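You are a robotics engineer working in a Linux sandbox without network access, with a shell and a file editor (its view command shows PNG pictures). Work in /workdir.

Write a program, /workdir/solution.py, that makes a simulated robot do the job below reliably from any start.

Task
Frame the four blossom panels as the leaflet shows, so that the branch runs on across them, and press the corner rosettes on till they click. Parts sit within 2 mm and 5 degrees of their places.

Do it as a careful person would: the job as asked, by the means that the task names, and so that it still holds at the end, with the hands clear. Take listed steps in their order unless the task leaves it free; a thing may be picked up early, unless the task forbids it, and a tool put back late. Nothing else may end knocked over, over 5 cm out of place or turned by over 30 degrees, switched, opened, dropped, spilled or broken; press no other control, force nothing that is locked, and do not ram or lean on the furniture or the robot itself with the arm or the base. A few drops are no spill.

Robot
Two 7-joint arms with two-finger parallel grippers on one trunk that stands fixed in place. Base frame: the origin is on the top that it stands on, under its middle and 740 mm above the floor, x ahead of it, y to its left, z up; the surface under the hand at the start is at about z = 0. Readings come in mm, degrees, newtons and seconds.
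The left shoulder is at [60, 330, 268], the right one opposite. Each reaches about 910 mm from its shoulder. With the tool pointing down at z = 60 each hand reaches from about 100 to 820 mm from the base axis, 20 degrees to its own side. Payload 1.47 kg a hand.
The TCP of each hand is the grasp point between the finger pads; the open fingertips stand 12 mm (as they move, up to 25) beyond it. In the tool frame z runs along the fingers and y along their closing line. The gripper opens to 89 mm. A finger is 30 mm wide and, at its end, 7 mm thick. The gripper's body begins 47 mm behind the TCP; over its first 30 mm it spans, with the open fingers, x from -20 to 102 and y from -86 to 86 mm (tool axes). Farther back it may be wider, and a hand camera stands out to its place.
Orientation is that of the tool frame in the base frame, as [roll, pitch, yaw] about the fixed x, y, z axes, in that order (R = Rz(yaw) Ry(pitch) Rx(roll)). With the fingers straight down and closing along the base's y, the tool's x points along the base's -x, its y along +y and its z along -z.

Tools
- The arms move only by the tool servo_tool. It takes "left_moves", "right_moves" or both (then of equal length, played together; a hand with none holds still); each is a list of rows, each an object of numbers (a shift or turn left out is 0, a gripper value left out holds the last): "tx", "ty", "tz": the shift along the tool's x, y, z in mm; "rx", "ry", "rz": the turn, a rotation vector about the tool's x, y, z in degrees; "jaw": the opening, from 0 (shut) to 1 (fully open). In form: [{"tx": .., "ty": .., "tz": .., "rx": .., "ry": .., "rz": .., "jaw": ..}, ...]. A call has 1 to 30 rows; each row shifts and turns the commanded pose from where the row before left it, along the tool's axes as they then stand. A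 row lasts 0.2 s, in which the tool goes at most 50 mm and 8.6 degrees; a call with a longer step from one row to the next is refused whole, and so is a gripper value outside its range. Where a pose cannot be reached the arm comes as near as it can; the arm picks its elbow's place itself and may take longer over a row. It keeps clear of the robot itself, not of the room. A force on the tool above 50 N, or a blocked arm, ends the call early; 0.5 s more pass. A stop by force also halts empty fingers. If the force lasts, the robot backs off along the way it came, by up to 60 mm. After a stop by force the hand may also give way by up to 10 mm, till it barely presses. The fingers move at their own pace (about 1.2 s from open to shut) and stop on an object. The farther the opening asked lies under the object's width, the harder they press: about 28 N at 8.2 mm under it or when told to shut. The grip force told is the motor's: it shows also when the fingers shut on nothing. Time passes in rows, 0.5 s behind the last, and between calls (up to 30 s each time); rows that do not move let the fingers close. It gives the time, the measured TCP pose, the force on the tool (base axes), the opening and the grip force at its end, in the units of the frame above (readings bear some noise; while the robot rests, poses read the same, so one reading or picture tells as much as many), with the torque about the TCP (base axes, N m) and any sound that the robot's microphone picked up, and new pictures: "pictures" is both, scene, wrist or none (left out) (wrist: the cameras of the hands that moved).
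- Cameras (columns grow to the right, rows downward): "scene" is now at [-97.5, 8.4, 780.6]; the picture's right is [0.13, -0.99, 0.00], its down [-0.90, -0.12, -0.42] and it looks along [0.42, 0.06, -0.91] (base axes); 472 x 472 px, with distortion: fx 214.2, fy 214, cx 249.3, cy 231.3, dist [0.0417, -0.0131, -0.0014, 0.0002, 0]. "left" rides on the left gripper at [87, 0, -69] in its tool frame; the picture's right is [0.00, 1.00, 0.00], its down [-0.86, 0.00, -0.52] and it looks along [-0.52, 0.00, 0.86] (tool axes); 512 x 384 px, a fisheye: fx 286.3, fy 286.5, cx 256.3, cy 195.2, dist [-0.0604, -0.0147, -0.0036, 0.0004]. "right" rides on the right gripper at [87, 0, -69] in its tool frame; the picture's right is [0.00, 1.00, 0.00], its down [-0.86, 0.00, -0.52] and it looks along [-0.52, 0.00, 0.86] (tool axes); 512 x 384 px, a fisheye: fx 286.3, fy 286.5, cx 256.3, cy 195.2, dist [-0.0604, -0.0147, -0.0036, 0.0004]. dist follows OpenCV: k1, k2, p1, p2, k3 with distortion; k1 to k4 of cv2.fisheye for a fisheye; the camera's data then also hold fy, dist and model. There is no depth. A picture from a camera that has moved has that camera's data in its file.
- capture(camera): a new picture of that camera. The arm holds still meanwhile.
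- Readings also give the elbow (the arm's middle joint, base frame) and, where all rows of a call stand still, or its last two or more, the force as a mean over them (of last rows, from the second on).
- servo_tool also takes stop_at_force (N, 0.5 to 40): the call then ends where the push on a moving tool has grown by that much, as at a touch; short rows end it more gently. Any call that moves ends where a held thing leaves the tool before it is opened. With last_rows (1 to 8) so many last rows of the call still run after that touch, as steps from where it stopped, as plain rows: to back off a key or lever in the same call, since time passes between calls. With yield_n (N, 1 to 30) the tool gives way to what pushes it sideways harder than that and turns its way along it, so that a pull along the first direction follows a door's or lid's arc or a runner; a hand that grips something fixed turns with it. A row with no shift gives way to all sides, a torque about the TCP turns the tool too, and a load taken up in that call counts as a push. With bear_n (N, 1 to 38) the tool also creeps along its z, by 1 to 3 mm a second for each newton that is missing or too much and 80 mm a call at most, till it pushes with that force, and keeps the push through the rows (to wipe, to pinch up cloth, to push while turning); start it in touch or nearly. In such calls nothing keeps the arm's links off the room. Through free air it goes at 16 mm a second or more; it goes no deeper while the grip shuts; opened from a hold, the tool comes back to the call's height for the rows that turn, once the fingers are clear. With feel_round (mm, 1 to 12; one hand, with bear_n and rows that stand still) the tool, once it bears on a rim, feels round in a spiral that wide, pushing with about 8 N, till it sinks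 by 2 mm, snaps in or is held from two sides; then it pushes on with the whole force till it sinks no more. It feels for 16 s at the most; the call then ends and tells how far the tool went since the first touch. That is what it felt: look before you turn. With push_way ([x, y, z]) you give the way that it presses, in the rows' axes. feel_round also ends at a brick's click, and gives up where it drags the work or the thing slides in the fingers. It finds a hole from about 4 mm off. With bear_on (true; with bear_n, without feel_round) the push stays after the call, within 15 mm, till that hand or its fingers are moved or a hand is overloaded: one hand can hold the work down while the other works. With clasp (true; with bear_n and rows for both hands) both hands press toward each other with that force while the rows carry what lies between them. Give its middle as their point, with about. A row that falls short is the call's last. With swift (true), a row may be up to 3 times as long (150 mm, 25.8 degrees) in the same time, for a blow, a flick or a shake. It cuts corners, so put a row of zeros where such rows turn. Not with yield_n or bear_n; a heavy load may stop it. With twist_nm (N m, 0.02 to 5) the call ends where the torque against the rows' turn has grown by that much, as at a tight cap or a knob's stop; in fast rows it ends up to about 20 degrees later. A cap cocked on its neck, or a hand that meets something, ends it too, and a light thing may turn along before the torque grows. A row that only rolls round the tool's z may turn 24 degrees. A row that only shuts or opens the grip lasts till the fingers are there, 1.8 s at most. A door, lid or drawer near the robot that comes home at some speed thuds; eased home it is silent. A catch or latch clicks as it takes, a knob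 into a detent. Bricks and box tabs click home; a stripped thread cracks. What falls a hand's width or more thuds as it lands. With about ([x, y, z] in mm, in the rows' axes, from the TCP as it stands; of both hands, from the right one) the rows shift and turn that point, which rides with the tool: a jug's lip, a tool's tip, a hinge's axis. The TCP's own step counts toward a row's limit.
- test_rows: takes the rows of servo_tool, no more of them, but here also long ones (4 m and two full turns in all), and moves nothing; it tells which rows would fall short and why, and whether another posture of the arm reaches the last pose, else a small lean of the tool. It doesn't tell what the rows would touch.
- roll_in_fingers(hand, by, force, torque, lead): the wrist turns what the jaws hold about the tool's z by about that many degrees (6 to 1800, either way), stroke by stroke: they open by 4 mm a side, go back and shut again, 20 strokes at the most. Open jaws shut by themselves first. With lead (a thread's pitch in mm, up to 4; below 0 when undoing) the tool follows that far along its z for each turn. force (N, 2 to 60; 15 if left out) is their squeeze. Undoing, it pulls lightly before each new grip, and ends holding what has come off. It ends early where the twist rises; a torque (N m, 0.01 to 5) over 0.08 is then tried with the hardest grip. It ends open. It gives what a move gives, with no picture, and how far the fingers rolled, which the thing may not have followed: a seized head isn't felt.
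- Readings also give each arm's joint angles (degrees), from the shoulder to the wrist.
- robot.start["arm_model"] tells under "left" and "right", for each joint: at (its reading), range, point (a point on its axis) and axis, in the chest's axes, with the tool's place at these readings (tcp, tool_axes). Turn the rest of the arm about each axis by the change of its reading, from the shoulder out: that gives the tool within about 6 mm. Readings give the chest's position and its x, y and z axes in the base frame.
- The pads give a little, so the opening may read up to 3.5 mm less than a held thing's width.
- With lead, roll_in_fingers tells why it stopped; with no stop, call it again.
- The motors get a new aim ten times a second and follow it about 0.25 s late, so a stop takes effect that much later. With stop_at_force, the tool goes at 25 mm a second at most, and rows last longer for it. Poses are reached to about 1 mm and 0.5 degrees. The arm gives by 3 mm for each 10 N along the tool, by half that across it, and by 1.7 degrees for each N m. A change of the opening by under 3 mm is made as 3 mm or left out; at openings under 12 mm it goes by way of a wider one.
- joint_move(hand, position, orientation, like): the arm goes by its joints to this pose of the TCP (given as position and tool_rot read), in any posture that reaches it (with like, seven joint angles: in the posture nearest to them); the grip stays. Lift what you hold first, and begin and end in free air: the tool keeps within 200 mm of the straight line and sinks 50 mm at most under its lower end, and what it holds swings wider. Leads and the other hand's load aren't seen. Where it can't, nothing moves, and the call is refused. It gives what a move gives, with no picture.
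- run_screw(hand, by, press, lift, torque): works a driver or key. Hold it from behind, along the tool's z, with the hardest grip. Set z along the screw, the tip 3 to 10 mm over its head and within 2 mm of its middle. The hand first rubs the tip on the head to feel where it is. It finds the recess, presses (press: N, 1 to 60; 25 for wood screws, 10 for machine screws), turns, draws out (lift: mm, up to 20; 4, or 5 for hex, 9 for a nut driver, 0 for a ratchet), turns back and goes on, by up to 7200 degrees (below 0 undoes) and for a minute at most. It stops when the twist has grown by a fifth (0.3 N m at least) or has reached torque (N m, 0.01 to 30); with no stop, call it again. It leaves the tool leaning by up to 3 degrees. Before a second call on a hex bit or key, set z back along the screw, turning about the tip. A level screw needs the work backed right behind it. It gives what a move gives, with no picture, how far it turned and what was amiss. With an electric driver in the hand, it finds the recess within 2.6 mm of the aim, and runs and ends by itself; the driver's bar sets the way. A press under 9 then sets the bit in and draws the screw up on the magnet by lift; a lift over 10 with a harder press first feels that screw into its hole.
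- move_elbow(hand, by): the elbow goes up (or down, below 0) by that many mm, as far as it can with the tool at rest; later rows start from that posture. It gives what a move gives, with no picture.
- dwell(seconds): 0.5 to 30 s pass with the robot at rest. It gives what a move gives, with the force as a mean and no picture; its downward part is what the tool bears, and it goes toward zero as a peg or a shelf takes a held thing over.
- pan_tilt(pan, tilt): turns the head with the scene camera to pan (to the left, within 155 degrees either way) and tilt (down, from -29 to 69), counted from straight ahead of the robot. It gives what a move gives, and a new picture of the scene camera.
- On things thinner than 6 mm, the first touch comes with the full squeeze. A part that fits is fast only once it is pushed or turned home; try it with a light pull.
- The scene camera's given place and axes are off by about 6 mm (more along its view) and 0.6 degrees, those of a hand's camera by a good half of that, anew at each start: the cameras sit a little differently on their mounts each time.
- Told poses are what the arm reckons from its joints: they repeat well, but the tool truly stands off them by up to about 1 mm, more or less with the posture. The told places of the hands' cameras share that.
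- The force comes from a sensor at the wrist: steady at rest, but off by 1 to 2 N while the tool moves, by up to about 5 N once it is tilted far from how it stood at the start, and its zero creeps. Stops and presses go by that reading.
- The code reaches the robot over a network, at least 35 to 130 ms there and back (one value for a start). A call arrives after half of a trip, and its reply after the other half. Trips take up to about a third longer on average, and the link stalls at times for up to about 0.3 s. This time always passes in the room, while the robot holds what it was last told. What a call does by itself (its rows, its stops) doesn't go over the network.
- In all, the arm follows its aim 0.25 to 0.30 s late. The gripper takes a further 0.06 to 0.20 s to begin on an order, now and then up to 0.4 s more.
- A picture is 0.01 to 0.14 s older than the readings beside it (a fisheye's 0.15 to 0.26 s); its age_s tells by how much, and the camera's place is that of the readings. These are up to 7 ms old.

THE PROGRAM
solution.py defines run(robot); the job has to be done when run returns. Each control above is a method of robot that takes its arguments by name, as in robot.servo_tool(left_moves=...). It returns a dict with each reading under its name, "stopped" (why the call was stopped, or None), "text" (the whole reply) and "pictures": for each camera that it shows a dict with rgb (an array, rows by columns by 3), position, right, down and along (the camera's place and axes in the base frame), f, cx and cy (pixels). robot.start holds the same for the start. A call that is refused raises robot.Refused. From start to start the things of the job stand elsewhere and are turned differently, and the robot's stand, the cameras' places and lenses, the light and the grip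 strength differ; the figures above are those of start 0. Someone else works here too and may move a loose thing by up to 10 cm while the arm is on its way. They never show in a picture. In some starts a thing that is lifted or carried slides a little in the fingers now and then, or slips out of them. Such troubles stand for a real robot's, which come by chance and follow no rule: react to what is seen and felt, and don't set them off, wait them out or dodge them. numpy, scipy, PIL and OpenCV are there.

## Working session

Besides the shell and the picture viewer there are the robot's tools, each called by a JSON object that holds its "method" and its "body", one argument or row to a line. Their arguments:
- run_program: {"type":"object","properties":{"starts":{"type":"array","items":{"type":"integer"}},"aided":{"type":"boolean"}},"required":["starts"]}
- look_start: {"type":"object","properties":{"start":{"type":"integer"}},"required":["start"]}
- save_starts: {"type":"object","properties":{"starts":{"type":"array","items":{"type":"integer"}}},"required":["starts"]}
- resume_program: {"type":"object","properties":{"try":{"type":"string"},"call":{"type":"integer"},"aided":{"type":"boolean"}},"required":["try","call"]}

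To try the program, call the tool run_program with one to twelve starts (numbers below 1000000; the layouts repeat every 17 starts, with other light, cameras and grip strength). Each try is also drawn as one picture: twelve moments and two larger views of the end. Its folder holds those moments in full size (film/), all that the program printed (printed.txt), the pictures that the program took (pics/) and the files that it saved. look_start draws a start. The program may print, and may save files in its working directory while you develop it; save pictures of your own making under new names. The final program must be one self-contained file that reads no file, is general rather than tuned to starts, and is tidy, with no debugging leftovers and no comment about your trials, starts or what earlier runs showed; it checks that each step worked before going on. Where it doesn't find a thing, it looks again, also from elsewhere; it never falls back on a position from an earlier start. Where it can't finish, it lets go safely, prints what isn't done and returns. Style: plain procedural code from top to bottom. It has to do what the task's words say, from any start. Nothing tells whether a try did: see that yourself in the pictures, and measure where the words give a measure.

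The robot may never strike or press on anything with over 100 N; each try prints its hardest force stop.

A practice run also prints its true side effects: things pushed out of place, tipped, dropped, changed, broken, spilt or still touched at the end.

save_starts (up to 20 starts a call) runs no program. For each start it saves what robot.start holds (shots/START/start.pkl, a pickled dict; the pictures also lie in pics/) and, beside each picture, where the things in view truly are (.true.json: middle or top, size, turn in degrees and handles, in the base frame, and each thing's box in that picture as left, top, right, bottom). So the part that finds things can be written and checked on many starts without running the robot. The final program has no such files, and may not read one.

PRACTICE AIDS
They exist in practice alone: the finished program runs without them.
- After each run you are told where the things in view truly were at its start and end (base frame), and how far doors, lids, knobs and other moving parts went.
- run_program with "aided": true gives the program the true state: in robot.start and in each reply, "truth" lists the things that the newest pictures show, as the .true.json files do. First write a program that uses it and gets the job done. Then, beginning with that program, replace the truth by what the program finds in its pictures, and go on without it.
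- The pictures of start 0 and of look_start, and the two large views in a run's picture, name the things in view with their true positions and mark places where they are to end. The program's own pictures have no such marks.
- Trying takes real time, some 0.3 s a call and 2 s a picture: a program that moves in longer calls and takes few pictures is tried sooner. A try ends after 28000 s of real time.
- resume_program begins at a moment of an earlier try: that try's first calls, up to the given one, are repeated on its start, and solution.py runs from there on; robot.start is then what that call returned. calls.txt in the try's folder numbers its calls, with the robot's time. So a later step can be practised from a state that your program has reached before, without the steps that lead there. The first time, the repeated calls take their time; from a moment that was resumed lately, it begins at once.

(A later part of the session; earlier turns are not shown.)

```bash
cd /workdir && cat src/f_job.py
```

```text
# ---------------------------------------------------------------- handling the parts

# How far a held part may have slid, in the tool's axes at the fingertips.
IN_FINGERS = np.array([6, 0.6, 3, 0.4, 5, 0.4])
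# How far a part may be from its seat once it is let go.
NEAR_SEAT = {"panel": np.array([2, 2, 2, 2, 1, 1]), "long": np.array([2, 2, 1, 0.3, 1, 1])}
NEAR_SEAT["short"] = NEAR_SEAT["long"]
# How high above its seat a part first meets the pocket's rim or the pegs' tips.
ENTRY = {"panel": 3, "long": 28, "short": 18, "rosette": 8}
# Tries beside the measured place: along the tool's x and across it. The far ones land on the rim.
SEARCH = [(0, 0), (0, 3), (0, 0), (1, 0), (-1, 0), (0, 1), (0, -1), (0, -3), (0, 0), (2.2, 0), (-2.2, 0), (0, 0)]


def underside(part, frame):
    """The corners of a part's underside, if it were at this pose."""
    length, width = SIZE[part.kind]
    return carried(frame, [(x * length / 2, y * width / 2, 0) for x in (-1, 1) for y in (-1, 1)])


def holds(hand):
    load = now.arms[hand].load
    return load is not None and abs(finger_gap(hand) - width_of(load)) < (9 if load.fallen else 4)


def see_held(hand):
    """Measures how the part sits in the fingers, looking farther afield if it has slid. Returns the view."""
    arm, view = now.arms[hand], look(hand)
    part = arm.load
    if not holds(hand):
        raise Trouble(f"the {part.kind} has slipped out of the fingers")
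    tips = view.tool @ pose(z=finger_length(view.gap) - 4)
    spread = IN_FINGERS * ([0.5, 1, 0.4, 1, 0.3, 1] if part.kind == "rosette" else 1)
    best, found = 0.5, None
    part.pose = view.tool @ arm.grip
    if visible_edges(view, part)[0].sum() < 16:
        return view
    for reach in (4, 12, 30):
        part.pose = view.tool @ arm.grip
        quality = fit(part, [view], spread, reach, tips)
        if quality > best:
            best, found = quality + 0.03, part.pose
        if best > 0.93:
            break
    if found is None:
        raise Trouble(f"the {part.kind} does not sit in the fingers as it should")
    part.pose, arm.grip = found, inv(view.tool) @ found
    return view


def see_board(view, reach):
    level = pose(*now.board.pose[:2, 3], yaw=yaw_of(now.board.pose))
    put_board(level)
    if fit(now.board, [view], BOARD_NEARBY, reach) < 0.4:
        put_board(level)
        raise Trouble("the board is not where it was")


def lies_as_planned(hand, part):
    """Measures a part on the table from close by. Tells whether it lies much as was thought."""
    planned, name, view = part.pose, part.name, look(hand)
    if fit_loose(part, [view], 10) < 0.5:
        now.arms[hand].tried.append(raised(view.tool, -HOVER))
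        raise Trouble(f"the {part.kind} is not where it was")
    if part.kind == "panel":
        name_panel(part, [view])
    change = step_between(planned, part.pose)
    return part.name == name and norm(change[:2]) < 5 and abs(change[5]) < 6


def take(part, plan):
    """Picks a part up. Returns False, with nothing touched, if the plan turns out not to suit."""
    hand, arm = plan.hand, now.arms[plan.hand]
    set_gap(hand, plan.gap)
    over_part = raised(part.pose, HOVER) @ plan.grasp
    arrived = roam(hand, over_part)
    if arrived:
        move(hand, over_part)
        if not part.astray and not lies_as_planned(hand, part):
            return False
    arm.tried += [part.pose @ plan.grasp, plan.target @ plan.grasp]
    now.daring += 2
    if not arrived or rehearse(hand, part, plan.grasp, plan.gap, plan.target):
        return False
    move(hand, raised(part.pose, HOVER - 15) @ plan.grasp)
    if lower(hand, HOVER - 15, 6) and tool_pose(hand)[2, 3] > (part.pose @ plan.grasp)[2, 3] + 3.5:
        raise Trouble(f"the fingers met something above the {part.kind}")
    set_gap(hand, 0)
    slid = step_between(part.pose @ plan.grasp, tool_pose(hand))
    arm.load, arm.grip = part, inv(plan.grasp @ from_step(slid * [1, 0, 1, 0, 1, 0]))
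    part.astray = True
    if not holds(hand):
        raise Trouble(f"the fingers missed the {part.kind}")
    follow(hand, way_up(part, arm.aim))
    try:
        if not part.fallen:
            see_held(hand)
    except Trouble:
        if holds(hand):
            lower(hand, HOVER, 8)
            let_go(hand, 12)
        raise
    return True


def let_go(hand, extra):
    """Opens the fingers by a little and draws them straight up; from under a tumbled part, back first."""
    arm = now.arms[hand]
    part, arm.load = arm.load, None
    part.pose = tool_pose(hand) @ arm.grip
    set_gap(hand, width_of(part) + extra)
    if any(part.rest):
        move(hand, arm.aim @ pose(z=-30), 10)
    rise_to(hand, arm.aim[2, 3] + HOVER + 10)


def set_down(hand, spot):
    """Lays the held part on the table. One that had fallen has to be looked at again."""
    arm, part = now.arms[hand], now.arms[hand].load
    if not travel(hand, hover_over(spot) @ inv(arm.grip)):
        raise Trouble(f"no way to lay the {part.kind} down")
    move(hand, raised(spot, 25) @ inv(arm.grip), 15)
    lower(hand, 27, 8)
    let_go(hand, 12)
    part.pose, part.astray = pose(*part.pose[:2, 3], yaw=yaw_of(part.pose)), part.fallen


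def line_up(hand, goal):
    """Brings the held part to a pose as exactly as the joints allow."""
    arm = now.arms[hand]
    tool = goal @ inv(arm.grip)
    move(hand, tool, 10)
    for _ in range(4):
        miss = underside(arm.load, tool_pose(hand) @ arm.grip) - underside(arm.load, goal)
        if abs(miss[:, :2]).max() < 0.55:
            break
        move(hand, arm.aim @ from_step(0.6 * step_between(tool_pose(hand), tool)))


def off_seat(part, seat):
    """How far a part's corners are from their places: the most sideways, and the most upward."""
    miss = underside(part, inv(now.board.pose @ seat) @ part.pose) - underside(part, np.eye(4))
    return abs(miss[:, :2]).max(), miss[:, 2].max()


def slide_onto_pegs(hand, seat):
    """Lowers a moulding onto its pegs till the fingers are just above the panels.

    It is drawn outward and rocked in, one end after the other, so that the corner laps do not catch."""
    arm = now.arms[hand]
    if lower(hand, ENTRY[arm.load.kind] + 3 - 12.5, 8):
        return
    outward = 1.8 * np.sign(seat[:2, 1] @ seat[:2, 3])
    depth = lowest_fingertip(arm.aim, finger_gap(hand)) - 28
    tilt = np.degrees(depth / (SIZE[arm.load.kind][0] - 48))
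    path = [arm.aim]
    for along, share, pitch in ((-2, 0, 0), (-2, 0.5, tilt), (2, 0.5, tilt), (2, 1, 0), (0, 1, 0)):
        goal = arm.aim @ arm.grip @ pose(along, outward, -share * depth, pitch=pitch)
        path += line(path[-1], goal @ inv(arm.grip), 1.5)
    feel(hand, path[1:], 15)


def insert(hand, seat):
    """Brings the held part over its seat and lets it in, trying again where it catches.

    A pocket is so shallow that, in doubt, a panel counts as in only if it lies lower than it did on the rim."""
    arm, part = now.arms[hand], now.arms[hand].load
    if not travel(hand, hover_over(now.board.pose @ seat) @ inv(arm.grip)):
        raise Trouble(f"no way to the {part.kind}'s seat")
    for _ in range(3):
        grip = arm.grip
        see_board(see_held(hand), 12)
        if norm(step_between(grip, arm.grip)[3:]) < 2 or part.kind == "rosette":
            break
        move(hand, hover_over(now.board.pose @ seat) @ inv(arm.grip), 12)
    above = raised(seat, ENTRY[part.kind] + 3)
    move(hand, now.board.pose @ raised(above, 2) @ inv(arm.grip), 12)
    low_enough = {"panel": 1.1, "long": 15, "short": 9, "rosette": 5.5}[part.kind]
    seated_height = (now.board.pose @ seat @ inv(arm.grip))[2, 3]
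    for along, across in SEARCH:
        see_board(see_held(hand), 6)
        aside = unit(arm.aim[:3, :2].T * [1, 1, 0]).T @ (along, across)
        line_up(hand, pose(*aside) @ now.board.pose @ above)
        if part.kind in ("long", "short"):
            slide_onto_pegs(hand, seat)
        else:
            lower(hand, ENTRY[part.kind] + 3 + (2.5 if part.kind == "panel" else -1), 7)
        see_board(see_held(hand), 10)
        sideways, upward = off_seat(part, seat)
        if part.kind == "panel":
            upward = max(upward - 2.2, tool_pose(hand)[2, 3] - seated_height)
        if sideways < (2.2 if part.kind == "panel" else 5) and upward < low_enough:
            let_go(hand, 7)
            return
        if part.kind == "panel":
            low_enough = np.clip(upward - 2.2, low_enough, 3.2)
        rise_to(hand, (now.board.pose @ raised(above, 2) @ inv(arm.grip))[2, 3])
    raise Trouble(f"the {part.kind} will not go in")


def press(point, force):
    """Presses on a point of the board with shut fingers. Returns the height reached and what was heard."""
    tips = (now.board.pose @ pose(*point))[:3, 3]
    options = []
    for hand, lean in product(HANDS, (0, 10, -10, 20, -20)):
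        for yaw in (yaw_of(now.arms[hand].aim), *range(0, 360, 30)):
            tool = pose(*tips, yaw=yaw, pitch=-lean) @ FINGERS_DOWN @ pose(z=-finger_length(0))
            cost = strain(hand, tool) + abs(lean) / 3 + norm(step_between(now.arms[hand].aim, tool)) / 150
            if np.isfinite(cost) and clearance(hand, [tool], hand_balls(0)) > 4:
                options.append((cost, hand, tool))
    for _, hand, tool in sorted(options, key=lambda option: option[0]):
        park(OTHER[hand])
        set_gap(hand, 0)
        if roam(hand, raised(tool, 25)) and in_reach(hand, [[tool]]):
            break
    else:
        raise Trouble("no way to press there")
    move(hand, raised(tool, 12))
    lower(hand, 43, force)
    height, heard = tool_pose(hand)[2, 3] + point[2] - tool[2, 3], now.read.get("heard") or ""
    rise_to(hand, tool[2, 3] + 40)
    return height, heard


def lies_in_seat(part, seat, views):
    """Tells whether these pictures show a part lying in its seat."""
    before = part.pose
    part.seat, part.pose = seat, now.board.pose @ seat
    quality = fit(part, views, NEAR_SEAT[part.kind], 8)
    sideways, upward = off_seat(part, seat)
    part.seat, part.pose = None, before
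    return quality > 0.4 and (sideways < 2 and upward < 3.2 if part.kind == "panel" else sideways < 4.5 and upward < 6)


def press_on(seat):
    """Presses a rosette till it clicks; one that is home already shows by its height."""
    for force in (33, 40):
        height, heard = press((*seat[:2, 3], ROSETTE_TOP), force)
        if abs(height - ROSETTE_TOP) > 3.5:
            raise Trouble("the rosette is not on its peg")
        if "snap" in heard:
            return
    if height > ROSETTE_TOP + 1.6:
        raise Trouble("the rosette will not click")


def finish(part, seat, views):
    """Makes sure that a part which has been let go is home in this seat."""
    if part.kind == "rosette":
        press_on(seat)
    elif not lies_in_seat(part, seat, views):
        raise Trouble(f"the {part.kind} does not lie in its seat")
    part.seat, part.pose, part.astray = seat, now.board.pose @ seat, False


def fit_part(part, hand, seat):
    """Puts the held part into its seat and makes sure of it."""
    insert(hand, seat)
    part.pose, view = now.board.pose @ seat, look(hand)
    see_board(view, 10)
    finish(part, seat, [view])


def advance(kind):
    """Brings one part of this kind to its seat or to a handier spot. A part that lies astray goes first.

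    Where there is no way with the usual margin round the hand, it dares a few mm less."""
    for hand in HANDS:
        straighten(hand)
    loose = [part for part in loose_parts() if part.kind == kind and free_seats(part)]
    loose.sort(key=lambda part: min(norm(part.pose[:2, 3] - arm.aim[:2, 3]) for arm in now.arms.values()))
    for daring, part in product((0, 7), strays() or loose):
        now.daring = daring
        plan = plan_for(part)
        if plan is None:
            continue
        if take(part, plan):
            if plan.seat is None:
                set_down(plan.hand, plan.target)
            else:
                fit_part(part, plan.hand, plan.seat)
        return
    raise Trouble(f"no {kind} found that a hand can take")


def put_aside(hand):
    """Lays the held part on the handiest free spot or, with no way to one, on what is under it."""
    arm = now.arms[hand]
    rise_to(hand, (hover_over(arm.aim @ arm.grip) @ inv(arm.grip))[2, 3] + 50)
    spots = free_spots(arm.load)[0]
    tools = spots @ inv(arm.grip)
    order = np.argsort(strain(hand, tools) + norm(tools[:, :3] - arm.aim[:3], axis=(1, 2)) / 200)
    for spot in spots[order[:40]]:
        if travel(hand, hover_over(spot) @ inv(arm.grip)):
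            set_down(hand, spot)
            return
    with suppress(Trouble):
        lower(hand, (arm.aim @ arm.grip)[2, 3] + 2, 5)
    let_go(hand, 8)


def free_hands():
    """Lays down what is held, notes where something has slipped out, and lifts the hands clear."""
    for hand, arm in now.arms.items():
        if holds(hand):
            put_aside(hand)
        elif arm.load is not None:
            let_go(hand, 12)
        rise_to(hand, 100)


# ---------------------------------------------------------------- the job

MOST_STEPS, MOST_TROUBLES = 100, 14


def survey(shift):
    """Pictures of the whole table from above, taken all round each arm's foot."""
    views = []
    for hand in sorted(HANDS, key=lambda hand: now.arms[hand].parked):
        park(OTHER[hand])
        set_gap(hand, 89)
        out = OUTWARD[hand]
        for bearing in (-70, -35, 0, 35, 70):
            for radius in (400 + 3 * shift, 270):
                if roam(hand, from_polar(hand, [radius, out * (bearing + shift), SURVEY_HEIGHT, -out * 90, -28, 0])):
                    views.append(look(hand))
                    break
    return views


def close_views(place, shift):
    """Close pictures of a place with each camera, the wrist turned three ways."""
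    views = []
    for hand in sorted(HANDS, key=lambda hand: now.arms[hand].parked):
        radius, bearing = to_polar(hand, place)[:2]
        park(OTHER[hand])
        set_gap(hand, 89)
        for turn in (-110, 0, 110):
            for nearer, height in ((0, 140), (60, 200), (120, 260)):
                reach = np.clip(radius - nearer, 290, 620)
                if roam(hand, from_polar(hand, [reach, bearing, height, turn + 2 * shift, 0, 0])):
                    views.append(look(hand))
                    break
    return views


def seek(part, place, shift, least):
    """Looks round a place for a part that lies astray. Returns how plainly it shows; 0 if not at all."""
    views = close_views(place, shift)
    if not views:
        return 0
    put_board(pose(*now.board.pose[:2, 3], yaw=yaw_of(now.board.pose)))
    fit(now.board, views, BOARD_NEARBY, 12)
    evidence = locate(part, place, views, 55 + 3 * abs(shift), least)
    seats = [seat for seat in free_seats(part) if norm((now.board.pose @ seat - part.pose)[:3, 3]) < 8]
    if evidence and seats and not any(part.rest):
        with suppress(Trouble):
            finish(part, seats[0], views_of(part, views, 3))
    return evidence


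def find_stray(part, shift):
    """Finds a part near where it left the fingers or else farther off. Tells whether it lies flat on the table."""
    evidence = seek(part, part.pose, shift, 0.015)
    if part.astray and evidence < 0.25:
        place = stray_gold(part, survey(shift))
        if place is not None:
            evidence += seek(part, place, shift, max(evidence, 0.015))
    if not evidence:
        raise Trouble(f"the {part.kind} that fell is not to be seen")
    return not any(part.rest) and underside(part, part.pose)[:, 2].max() < 7


def set_up(robot):
    now.robot, now.read = robot, robot.start
    now.leaflet, now.board, now.parts, now.calibrated, now.daring = None, None, [], False, 0
    now.arms = {hand: set_up_arm(hand) for hand in HANDS}
    now.table, now.table_size = find_table(robot.start["pictures"]["scene"])
    now.tall = room_solids()


def take_stock(attempt):
    """Frees the hands and finds the board and the parts afresh, each time from somewhat other places."""
    shift = (0, 12, -12)[attempt % 3]
    free_hands()
    now.daring, lost = 0, strays()
    if lost and not find_stray(lost[0], shift):
        return
    views = survey(shift)
    find_board(views)
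    if not now.calibrated:
        calibrate(views + close_views(now.board.pose, shift))
        now.calibrated = True
    find_parts(views)
    if lost and sum(part.kind == lost[0].kind for part in now.parts) < COUNT[lost[0].kind]:
        now.parts += lost
        raise Trouble(f"the {lost[0].kind} that fell is not made out")


def unfinished():
    """The kinds of part that are not all in place, in the leaflet's order."""
    return [kind for kind, count in COUNT.items() if len(seated(kind)) < count]


def run(robot):
    set_up(robot)
    troubles, known = 0, False
    for _ in range(MOST_STEPS):
        if not unfinished() or troubles > MOST_TROUBLES:
            break
        try:
            if known:
                advance(unfinished()[0])
                known = not strays()
            else:
                take_stock(troubles)
                known = True
        except (Trouble, robot.Refused) as trouble:
            print("Trouble:", trouble)
            troubles, known = troubles + 1, False
    with suppress(Trouble, robot.Refused):
        free_hands()
        for hand in HANDS:
            park(hand)
    for kind in unfinished():
        print(f"Not done: {COUNT[kind] - len(seated(kind))} of {COUNT[kind]} {kind} parts are not in place.")
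```

```bash
cd /workdir && cat src/c_fit.py
```

```text
# ---------------------------------------------------------------- fitting outlines to pictures

# How far a pose may be from the guess: along x, y, z (mm) and about them (degrees).
ON_TABLE = np.array([10, 10, 0.7, 0.3, 0.2, 5])
GROUND = [(oblong(-3000, 3000, -3000, 3000), -100, -8)]
BOARD_NEARBY = np.array([4, 4, 0.3, 0.1, 0.1, 1.5])
# The tint of the board's dark grey against that of the table's green.
BOARD_TINT = (0.29, 0.16)


def edges_of(outline, low, high, upright=True):
    """Points on a prism's edges, each with the edge's direction and the normals of its two faces."""
    corners = np.c_[outline, np.zeros(len(outline))]
    sides = np.roll(corners, -1, 0) - corners
    up = np.array([0, 0, 1.0])
    normals = unit(np.cross(sides, up))
    edges = []
    for corner, side, normal, before in zip(corners, sides, normals, np.roll(normals, 1, 0)):
        count = int(np.clip(np.sqrt(norm(side)) * 2, 3, 28))
        for share in np.linspace(0, 1, count + 2)[1:-1]:
            edges += [(corner + share * side + z * up, unit(side), normal, face)
                      for z, face in ((low, -up), (high, up))]
        if upright:
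            edges += [(corner + z * up, up, normal, before) for z in np.linspace(low, high, 5)[1:-1]]
    return edges


EDGES = {kind: np.array([edge for shape in shapes for edge in edges_of(*shape)])
         for kind, shapes in PRISMS.items()}
EDGES["board"] = np.array(edges_of(oblong(-146, 146, -100, 100), 0, BOARD_TOP) + [
    edge for x in POCKET_X for edge in edges_of(
        oblong(x - POCKET[0] / 2, x + POCKET[0] / 2, -POCKET[1] / 2, POCKET[1] / 2)[::-1],
        POCKET_FLOOR, BOARD_TOP, upright=False)])


def thing(kind, frame, name=None):
    return SimpleNamespace(kind=kind, name=name or kind, pose=frame, seat=None, astray=False, fallen=False, rest=(0, 0))


def put_board(frame):
    """Notes where the board is, and with it what is seated on it."""
    now.board.pose = frame
    for part in now.parts:
        if part.seat is not None:
            part.pose = frame @ part.seat


def finger_solids(view):
    """The fingers and their linkage, as they stand in a picture."""
    inner, shapes = view.gap / 2 - 0.5, []
    for side in (-1, 1):
        shapes += [(oblong(-16, 16, side * inner, side * (inner + 9.5)), 0, finger_length(view.gap) + 1),
                   (oblong(-17, 17, side * inner, side * (inner + 18)), -38, 8),
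                   (oblong(-24, 24, side * inner, side * 95), -90, -22)]
    return solids_at(view.tool, shapes + [(oblong(-60, 38, -55, 55), -130, -48)])


def is_sunk(item):
    """A panel in its pocket shows by its bright top face alone; all else by its colour's outline."""
    return item.kind == "panel" and item.seat is not None


def visible_edges(view, item):
    """Which edge points of a thing lie on its outline in this view, with the table or board behind.

    Also gives these points, the edge's direction, the way outward and whether the table is behind."""
    eye = camera_of(view)[:3, 3]
    points = carried(item.pose, EDGES[item.kind][:, 0])
    along, one_face, other_face = np.moveaxis(EDGES[item.kind][:, 1:] @ item.pose[:3, :3].T, 1, 0)
    rays = points - eye
    chosen = other_face[:, 2] > 0.9 if is_sunk(item) else (rays * one_face).sum(1) * (rays * other_face).sum(1) < 0
    chosen &= project(view.lens, camera_of(view), points)[1]
    outward = unit(np.cross(along, rays))
    outward *= np.sign((outward * (one_face + other_face * (not is_sunk(item)))).sum(1))[:, None]
    groups = [solids_at(item.pose, PRISMS[item.kind]), solids_at(np.eye(4), GROUND),
              solids_at(now.board.pose, PRISMS["board"]), solids_at(now.board.pose, PEGS),
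              finger_solids(view), now.tall]
    groups += [solids_at(part.pose, PRISMS[part.kind]) for part in now.parts if part is not item]
    groups += [solids_at(part.pose, TRIM.get(part.name, [])) for part in now.parts]
    owner = np.repeat(np.arange(len(groups)), [len(group) for group in groups])
    probes = [unit(rays[chosen]) + aside * outward[chosen] for aside in (-0.008, 0.002, 0.012)]
    inside, *outside = (owner[ray_lengths(np.vstack(groups), eye, probe).argmin(1)] for probe in probes)
    backdrop = (0, 1) if item.kind == "board" else (0, 2) if is_sunk(item) else (1, 2)
    clear = (inside == 0) & np.isin(outside, backdrop).all(0)
    chosen[chosen] = clear
    return chosen, points[chosen], along[chosen], outward[chosen], outside[1][clear] == 1


def edge_marks(view, item, reach):
    """Looks across a thing's outline, `reach` pixels either way, for where its colour ends."""
    chosen, points, along, outward, on_green = visible_edges(view, item)
    pixels, ahead, beside = (project(view.lens, camera_of(view), points + d)[0] for d in (0, along, outward))
    tangent = unit(ahead - pixels)
    normal = tangent[:, ::-1] * [1, -1]
    normal *= np.sign((normal * (beside - pixels)).sum(1))[:, None]
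    steps = np.arange(-reach - 3.5, reach + 3.6, 0.25)
    at = pixels[:, None] + steps[:, None] * normal[:, None]
    profile = np.mean([sample(view.lens["rgb"], at + aside * tangent[:, None]) for aside in (-2, -1, 0, 1, 2)], axis=0)
    backdrop = now.arms[view.hand].table_tint + np.outer(~on_green, BOARD_TINT)
    shade = np.tanh(norm(tint_of(profile) - backdrop[:, None], axis=2) / 0.35)
    if is_sunk(item):
        shade = np.sqrt(profile) @ (0.1, 0.1, 0)
    elif item.kind in ("panel", "board"):
        shade[~on_green] = np.log(profile[~on_green] + 12) @ ((1, 0, -1) if item.kind == "panel" else (0, -1, 0))
    fall = -4 * gaussian_filter1d(shade, 3, axis=1, order=1, mode="nearest")
    peak = (fall * (1 - 0.4 * (steps / steps[-1]) ** 2))[:, 12:-12].argmax(1) + 12
    rows = np.arange(len(peak))
    found, middle = fall[rows, peak] > 0.05, peak

    # The edge lies where the colour is half way from that inside to that outside.
    for _ in range(2):
        centre = np.clip(np.round(middle).astype(int), 12, len(steps) - 13)
        window = profile[rows[:, None], centre[:, None] + np.arange(-12, 13)]
        window -= window[:, -4:].mean(1, keepdims=True)
        contrast = window[:, :4].mean(1, keepdims=True)
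        inside = np.clip((window * contrast).sum(2) / ((contrast ** 2).sum(2) + 1e-6), 0, 1)
        middle = np.clip(centre + 17 * (inside[:, 4:-4].mean(1) - 0.5), peak - 7, peak + 7)
    shift = steps[0] + middle / 4
    return SimpleNamespace(
        view=view, points=points, pixels=pixels + shift[:, None] * normal, normal=normal, shift=shift,
        found=found & (abs(shift) < reach), lengthwise=abs(EDGES[item.kind][chosen, 1, 0]) > 0.7)


def misfit(marks, camera, motion):
    """How many pixels the outline, moved by `motion`, is off the marks."""
    pixels = project(marks.view.lens, camera, carried(motion, marks.points))[0]
    return ((pixels - marks.pixels) * marks.normal).sum(1)[marks.found]


def best_step(residuals, guess, spread, scale):
    """The step with the least residuals, outliers aside, that stays near the guess."""
    step = np.zeros(len(spread))
    errors = residuals(step)
    slopes = np.transpose([(residuals(d) - errors) / 0.01 for d in 0.01 * np.eye(len(spread))])
    for factor in (4, 3, 2, 1.5, 1, 1, 1):
        weights = 1 / (1 + ((errors + slopes @ step) / (factor * scale)) ** 2)
        normal = slopes.T * weights @ slopes + np.diag(spread ** -2.0)
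        step = np.linalg.solve(normal, guess * spread ** -2.0 - slopes.T * weights @ errors)
    return step


def fit(item, views, spread, reach=8, axes=None):
    """Moves a thing, and what is seated on it, till its outline lies on the pictures' edges.

    The spread holds in the thing's own frame, or in `axes` if that is given. Returns the share of
    the outline that then lies on an edge, along the thing or across it, whichever is less."""
    if not views:
        return 0
    members = [item] + [part for part in now.parts if item is now.board and part.seat is not None]
    guess = item.pose if axes is None else axes
    pivot = inv(item.pose) @ guess
    for search in [reach] * 2 + [r for r in (8, 4) if r < reach] + [3, 2]:
        marks = [edge_marks(view, member, search) for view in views for member in members]
        frame = item.pose @ pivot

        def residuals(step):
            motion = frame @ from_step(step) @ inv(frame)
            return np.concatenate([misfit(m, camera_of(m.view), motion) for m in marks])

        step = best_step(residuals, step_between(frame, guess), spread, 0.2 + search / 8)
        item.pose = frame @ from_step(step) @ inv(pivot)
        if item is now.board:
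            put_board(item.pose)
    marks = [edge_marks(view, member, 3) for view in views for member in members]
    good = np.concatenate([m.found & (abs(m.shift) < 2) for m in marks])
    lengthwise = np.concatenate([m.lengthwise for m in marks])
    groups = [] if item.kind in ("rosette", "board") else [good[lengthwise], good[~lengthwise]]
    return min([good.sum() / max(len(good), 8)] + [group.mean() for group in groups if len(group) > 3])


def calibrate(views):
    """Finds how the cameras truly sit on the hands, from views of the board as it lies still."""
    spread = np.r_[ON_TABLE * [1, 1, 0.3, 0.1, 0.1, 1], np.tile([1.5, 1.5, 1.5, 0.3, 0.3, 0.3], 2)]
    level = pose(*now.board.pose[:2, 3], yaw=yaw_of(now.board.pose))
    for search in (8, 8, 4, 2, 2):
        marks = [edge_marks(view, now.board, search) for view in views]
        frames = [now.board.pose] + [now.arms[hand].mount for hand in HANDS]

        def stepped(step):
            return [frame @ from_step(part) for frame, part in zip(frames, step.reshape(3, 6))]

        def residuals(step):
            board, *mounts = stepped(step)
            return np.concatenate([misfit(m, m.view.tool @ mounts[HANDS.index(m.view.hand)], board @ inv(frames[0]))
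                                   for m in marks])

        guess = np.concatenate([step_between(*pair) for pair in zip(frames, (level, CAMERA_MOUNT, CAMERA_MOUNT))])
        now.board.pose, now.arms["left"].mount, now.arms["right"].mount = stepped(
            best_step(residuals, guess, spread, 0.4 + search / 8))


# ---------------------------------------------------------------- finding things on the table

CELL = 2.5


def table_maps(views):
    """The table from straight above: the cells' places and how gold and how green each one is."""
    x, y = np.meshgrid(*(np.arange(-size / 2 - 20, size / 2 + 20, CELL) for size in now.table_size))
    cells = carried(now.table, np.dstack([x, y, 0 * x + 10]))
    gold_sum, green_sum, total = 0, 0, 1e-6
    for view in views:
        eye = camera_of(view)[:3, 3]
        pixels, seen = project(view.lens, camera_of(view), cells)
        if now.leaflet is not None:
            seen[seen] = ray_lengths(now.leaflet, eye, cells[seen] - eye)[:, 0] > 1
        tint = cv2.remap(view.tint, pixels.astype(np.float32), None, cv2.INTER_LINEAR)
        gold, green = colours(tint, now.arms[view.hand].table_tint)
        weight = seen * unit(eye - cells)[..., 2] ** 6
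        gold_sum, green_sum = gold_sum + weight * gold, green_sum + weight * green
        total = total + weight * np.where(gold | green, 1, 0.1)
    on_top = (abs(x) < now.table_size[0] / 2) & (abs(y) < now.table_size[1] / 2)
    return cells, np.float32(on_top * gold_sum / total), np.float32(green_sum / total)


def oblong_scores(image, kind, angles):
    """For each cell, how well a lone oblong of this kind matches the map there, and at which angle."""
    length, width = SIZE[kind]
    span = np.arange(-np.ceil((np.hypot(length, width) / 2 + 20) / CELL), 0)
    span = np.r_[span, 0, -span[::-1]] * CELL
    x, y = np.meshgrid(span, span)
    best, best_angle = np.full(image.shape, -9.0), np.zeros(image.shape)
    for angle in angles:
        cos, sin = np.cos(np.radians(angle)), np.sin(np.radians(angle))
        past_end, past_side = abs(x * cos + y * sin) - length / 2, abs(y * cos - x * sin) - width / 2
        inside = (past_end < 0) & (past_side < 0)
        rim = inside & (np.maximum(past_end, past_side) > -12)
        ends = (past_side < 0) & (abs(past_end - 7) < 5)
        sides = (past_end < 0) & (abs(past_side - 7) < 5)
        kernel = (inside / inside.sum() + rim / rim.sum() - ends / ends.sum() - sides / sides.sum()) / 2
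        score = cv2.filter2D(image, -1, np.float32(kernel), borderType=cv2.BORDER_REPLICATE)
        best_angle[score > best] = angle
        best = np.maximum(best, score)
    return best, best_angle


def covered(cells, item, margin):
    """Which cells lie under a thing or within a margin of it."""
    local = carried(inv(item.pose), cells)[..., :2]
    return (abs(local) < np.array(SIZE[item.kind]) / 2 + margin).all(-1)


def find_oblongs(cells, image, kind, angles, count, least):
    """The best matches for a kind of thing in a map, best first."""
    score, angle = oblong_scores(image, kind, angles)
    found = []
    while len(found) < count and score.max() > least:
        at = np.unravel_index(score.argmax(), score.shape)
        found.append(thing(kind, pose(*cells[at][:2], yaw=yaw_of(now.table) + angle[at])))
        score[covered(cells, found[-1], SIZE[kind][1] / 2 - 2)] = -9
    return found


def blossom_matches(panel, views):
    """How like each of the leaflet's panels this one looks: {(name, turn): correlation}."""
    spots = np.array([(x, y, 17) for x in range(-68, 69, 2) for y in range(-20, 21, 2)], float)
    points, matches = carried(panel.pose, spots), dict.fromkeys(product(BLOSSOMS, (0, 180)), 0.0)
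    for view in views:
        eye = camera_of(view)[:3, 3]
        pixels, seen = project(view.lens, camera_of(view), points)
        seen &= ray_lengths(np.vstack([finger_solids(view), now.tall]), eye, points - eye).min(1) > 1
        seen &= sample(view.lens["rgb"], pixels)[:, 1] < GLARE
        if seen.mean() < 0.3:
            continue
        blueness = sample(view.tint, pixels[seen])[:, 1]
        for name, turn in matches:
            middles = np.cos(np.radians(turn)) * np.array(BLOSSOMS[name])
            petals = norm(spots[seen, None, :2] - middles, axis=2).min(1) < 10
            matches[name, turn] += unit(petals - petals.mean()) @ unit(blueness - blueness.mean()) / len(views)
    return matches


def name_panel(panel, views):
    """Names a panel by its blossoms and turns its frame the way the leaflet has it."""
    matches = blossom_matches(panel, views)
    done = [other.name for other in seated("panel")]
    name, turn = max((match for match in matches if match[0] not in done), key=matches.get)
    if panel.name not in BLOSSOMS or matches[name, turn] > 0.35:
        panel.name, panel.pose = name, panel.pose @ pose(yaw=turn)


def views_of(item, views, count):
    """The views that show a thing best."""
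    middle = item.pose[:3, 3]

    def merit(view):
        return visible_edges(view, item)[0].sum() / norm(camera_of(view)[:3, 3] - middle) ** 2

    near = [view for view in views if project(view.lens, camera_of(view), middle)[1]]
    return sorted(near, key=merit, reverse=True)[:count]


def fit_loose(part, views, reach):
    """Fits a part that lies on the table; for a rosette it tries several turns of its corners."""
    if part.kind != "rosette":
        return fit(part, views, ON_TABLE, reach)
    results, guess = [], part.pose
    for turn in (0, 15, -15):
        part.pose = guess @ pose(yaw=turn)
        quality = fit(part, views, ON_TABLE * [1, 1, 1, 1, 1, 10], reach)
        shifts = np.concatenate([edge_marks(view, part, 2).shift for view in views])
        results.append((np.sum(np.exp(-(shifts / 0.7) ** 2)) / max(len(shifts), 8), quality, part.pose))
    _, quality, found = max(results, key=lambda result: result[0])
    part.pose = found @ pose(yaw=45 * round(wrapped(yaw_of(guess) - yaw_of(found)) / 45))
    return quality


def find_board(views):
    """Finds the board and the leaflet."""
    cells, _, green = table_maps(views)
    boards = find_oblongs(cells, 1 - green, "board", range(0, 180, 2), 1, 0.4)
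    if not boards:
        raise Trouble("the board is not to be seen")
    if now.leaflet is None:
        green[covered(cells, boards[0], 8)] = 1
        leaflets = find_oblongs(cells, 1 - green, "leaflet", range(-30, 31), 1, 0.35)
        if not leaflets:
            raise Trouble("the leaflet is not to be seen")
        now.leaflet = leaflet_solid(leaflets[0].pose)
        now.tall = np.vstack([now.tall, now.leaflet])
    upward = now.table[:3, 1] if now.board is None else now.board.pose[:3, 1]
    now.board = boards[0]
    now.parts = [part for part in now.parts if part.seat is not None]
    put_board(now.board.pose @ pose(yaw=180 * (now.board.pose[:3, 1] @ upward < 0)))
    fit(now.board, views_of(now.board, views, 3), ON_TABLE)


def find_parts(views):
    """Lists the parts that lie flat on the table."""
    cells, gold, _ = table_maps(views)
    gold[covered(cells, now.board, 4)] = 0
    for kind in ("long", "panel", "short", "rosette"):
        for part in now.parts:
            gold[covered(cells, part, 4)] = 0
        missing = COUNT[kind] - len(seated(kind))
        if missing:
            now.parts += find_oblongs(cells, gold, kind, [0] if kind == "rosette" else range(0, 180, 2), missing, 0.45)
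    for part in loose_parts():
        best = views_of(part, views, 3)
        if not best or fit_loose(part, best[:2], 6) < 0.4:
            now.parts = [other for other in now.parts if other is not part]
        elif part.kind == "panel":
            name_panel(part, best)


def loose_parts():
    return [part for part in now.parts if part.seat is None]


def strays():
    """The parts that were taken up and are not known to lie in their seats or flat on the table."""
    return [part for part in now.parts if part.astray]


def seated(kind):
    return [part for part in now.parts if part.kind == kind and part.seat is not None]
```

```bash
cd /workdir && cat dev/t11.py; ls shots | wc -l; ls shots | tr '\n' ' '; ls runs | wc -l; cat build.sh; cat src/z_dev.py
```

```text
from off import *
import os
rows={}
for d in sorted(glob.glob('runs/0[23]*_start*')):
    s=int(d.split('start')[1])
    if s%17 not in (10,14) or not os.path.exists(d+'/pics/000_scene.png'): continue
    import json
    L=json.load(open(d+'/pics/000_scene.json')); L['rgb']=cv2.imread(d+'/pics/000_scene.png')[...,::-1].copy()
    T,sz=find_table(L); n=T[:2,1]
    print(s%17,d,T[:2,3],round(yaw_of(T),1),np.round(sz),'wall dist from right foot %.0f'%((T[:2,3]+n*sz[1]/2-(60,-330))@n),'from (450,-400) %.0f'%((T[:2,3]+n*sz[1]/2-(450,-400))@n))
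V=load('runs/035_start180'); v=V[63]; restore(v); r=v.read
print({k:r[k] for k in r if k.startswith('right')})
now.read=r
q=np.array(r['right_joint angles']); tool=tool_pose('right')
b=balls_at(tool,hand_balls(89)); print('hand',(distance_to(now.tall[:3],b[:,:3])-b[:,3]).round())
b=link_balls('right',q); print('links',(distance_to(now.tall[:3],b[:,:3])-b[:,3]).round())
print({k:V[64].read[k] for k in r if k.startswith('right')})
17
0 1 10 11 12 13 14 15 16 2 3 4 5 6 7 8 9 140
#!/bin/sh
cd /workdir
cat src/a_base.py src/b_cam.py src/c_fit.py src/c_stray.py src/d_arm.py src/e_plan.py src/f_job.py > solution.py
[ "$1" = final ] || cat src/z_dev.py >> solution.py
[ "$1" = drop ] && cat dev/drop.py >> solution.py
[ "$1" = tumble ] && cat dev/tumble.py >> solution.py
python3 -c "import ast;ast.parse(open('solution.py').read())"


# ======================= development logging (not part of the final program)
import pickle, time, traceback, copy
_V, _LOG = [], []
def _say(*a):
    _LOG.append('%5.0f v%d ' % (now.read['clock'], len(_V) - 1) + ' '.join(str(x) for x in a))
def _r(x, n=1): return np.round(np.asarray(x, float), n).tolist()
def _wrap(name, after):
    f = globals()[name]
    def g(*a, **k):
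        out = f(*a, **k); after(out, *a, **k); return out
    globals()[name] = g
def _state():
    return dict(board=now.board and now.board.pose.copy(), parts=[copy.copy(p) for p in now.parts], tall=now.tall, mounts={h: a.mount for h, a in now.arms.items()},
                grips={h: (a.grip, a.load and [p is a.load for p in now.parts].index(True)) for h, a in now.arms.items()})
_wrap('look', lambda v, h: _V.append(dict(hand=h, lens=v.lens, tool=v.tool, gap=v.gap, state=_state(), clock=now.read['clock'], read={k: x for k, x in now.read.items() if k != 'pictures'})))
_fit = fit
def fit(item, views, spread, reach=8, axes=None):
    p = item.pose; q = _fit(item, views, spread, reach, axes)
    if len(views) == 1: _say('   fit', item.name, 'q%.2f' % q, _r(step_between(p, item.pose)))
    return q
_wrap('calibrate', lambda o, v: _say('mounts', len(v), [_r(step_between(CAMERA_MOUNT, now.arms[h].mount), 2) for h in HANDS]))
_wrap('find_parts', lambda o, v: _say('parts', [(p.name, *_r(p.pose[:3, 3], 0), round(yaw_of(p.pose))) for p in now.parts if p.seat is None]))
_wrap('plan_for', lambda p, part: _say('PLAN', part.name, _r(part.pose[:2, 3], 0), p and ('relay' if p.seat is None else 'direct', _r(p.cost), p.hand, 'gap', p.gap, 'shift', _r(norm(p.grasp[:2, 3]), 0), 'pick', _r(to_polar(p.hand, part.pose @ p.grasp)[:5], 0), 'put', _r(to_polar(p.hand, p.target @ p.grasp)[:5], 0))))
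_wrap('off_seat', lambda o, part, seat: _say('  off_seat', part.name, _r(o), _r(step_between(now.board.pose @ seat, part.pose))))
_wrap('line_up', lambda o, h, goal: _say('  line_up', _r(step_between(goal, tool_pose(h) @ now.arms[h].grip), 2)))
_wrap('lower', lambda o, h, by, force: _say('  lower', _r(by), o, now.read[h + '_position'], 'F', now.read[h + '_ft_force'], now.read.get('heard', '')))
_wrap('press', lambda o, *a: _say('  press', o))
_wrap('fit_part', lambda o, part, *a: _say('DONE', part.name))
_wrap('locate', lambda o, p, pl, v, s, l: _say('LOCATE', p.name, _r(o, 2), p.rest, _r(p.pose[:3, 3]), _r(Rotation.from_matrix(p.pose[:3, :3]).as_euler('xyz', degrees=True)), len(v)))
_wrap('feel', lambda o, h, path, f: f == 15 and _say('  rock', o, now.read[h + '_position'], 'F', now.read[h + '_ft_force']))
_wrap('stray_gold', lambda o, *a: _say('GOLD', o is not None and _r(o[:2, 3])))
_wrap('plan_for', lambda p, part: part.astray and _say('STRAY PLAN', part.name, p and (_r(p.cost), p.hand, 'gap', p.gap, 'grasp', _r(p.grasp[:3, 3], 0), 'pick', _r(to_polar(p.hand, part.pose @ p.grasp), 0), 'put', _r(to_polar(p.hand, p.target @ p.grasp), 0))))
MOST_TROUBLES = 9

_wrap('servo', lambda o, h, rows, **k: (now.read['stopped'] and 'as was asked' not in now.read['stopped'] or now.read.get('heard')) and _say('  !!', h, now.read['stopped'], now.read.get('heard'), now.read[h + '_position'], len(rows)))
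_wrap('set_gap', lambda o, h, g: g == 0 and now.read[h + '_finger_gap'] > 5 and _say('  grip', h))
_wrap('travel', lambda o, h, g: o or _say('  no travel', h, _r(to_polar(h, g), 0)))
_re = straighten
def straighten(h):
    q = joint_angles(h); _re(h)
    if abs(q[2]) > 20: _say('  elbow', h, *q.round().astype(int), '->', *joint_angles(h).round().astype(int), _r(step_between(now.arms[h].aim, tool_pose(h))), now.read['stopped'] or '')
_T = Trouble.__init__
def _ti(self, *a): _T(self, *a); _say('TROUBLE', *a)
Trouble.__init__ = _ti
_run = run
class _Spy:
    def __init__(s, r): s._r = r
    def __getattr__(s, n): return getattr(s._r, n)
    def test_rows(s, **k):
        o = s._r.test_rows(**k)
        if 'fall short' in o['text']: _say('  TEST', list(k), len(list(k.values())[0]), o['text'][:420].replace('\n', ' '))
        return o
def run(robot):
    robot = _Spy(robot)
    t = time.process_time()
    try: _run(robot)
    except Exception: _say(traceback.format_exc()); print(traceback.format_exc()[-700:])
    _say('END cpu %.0f' % (time.process_time() - t), {k: len(seated(k)) for k in COUNT}); print(_LOG[-1])
    open('log.txt', 'w').write('\n'.join(_LOG) + '\n')
    pickle.dump(dict(start=robot.start, views=_V), open('views.pkl', 'wb'))
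```

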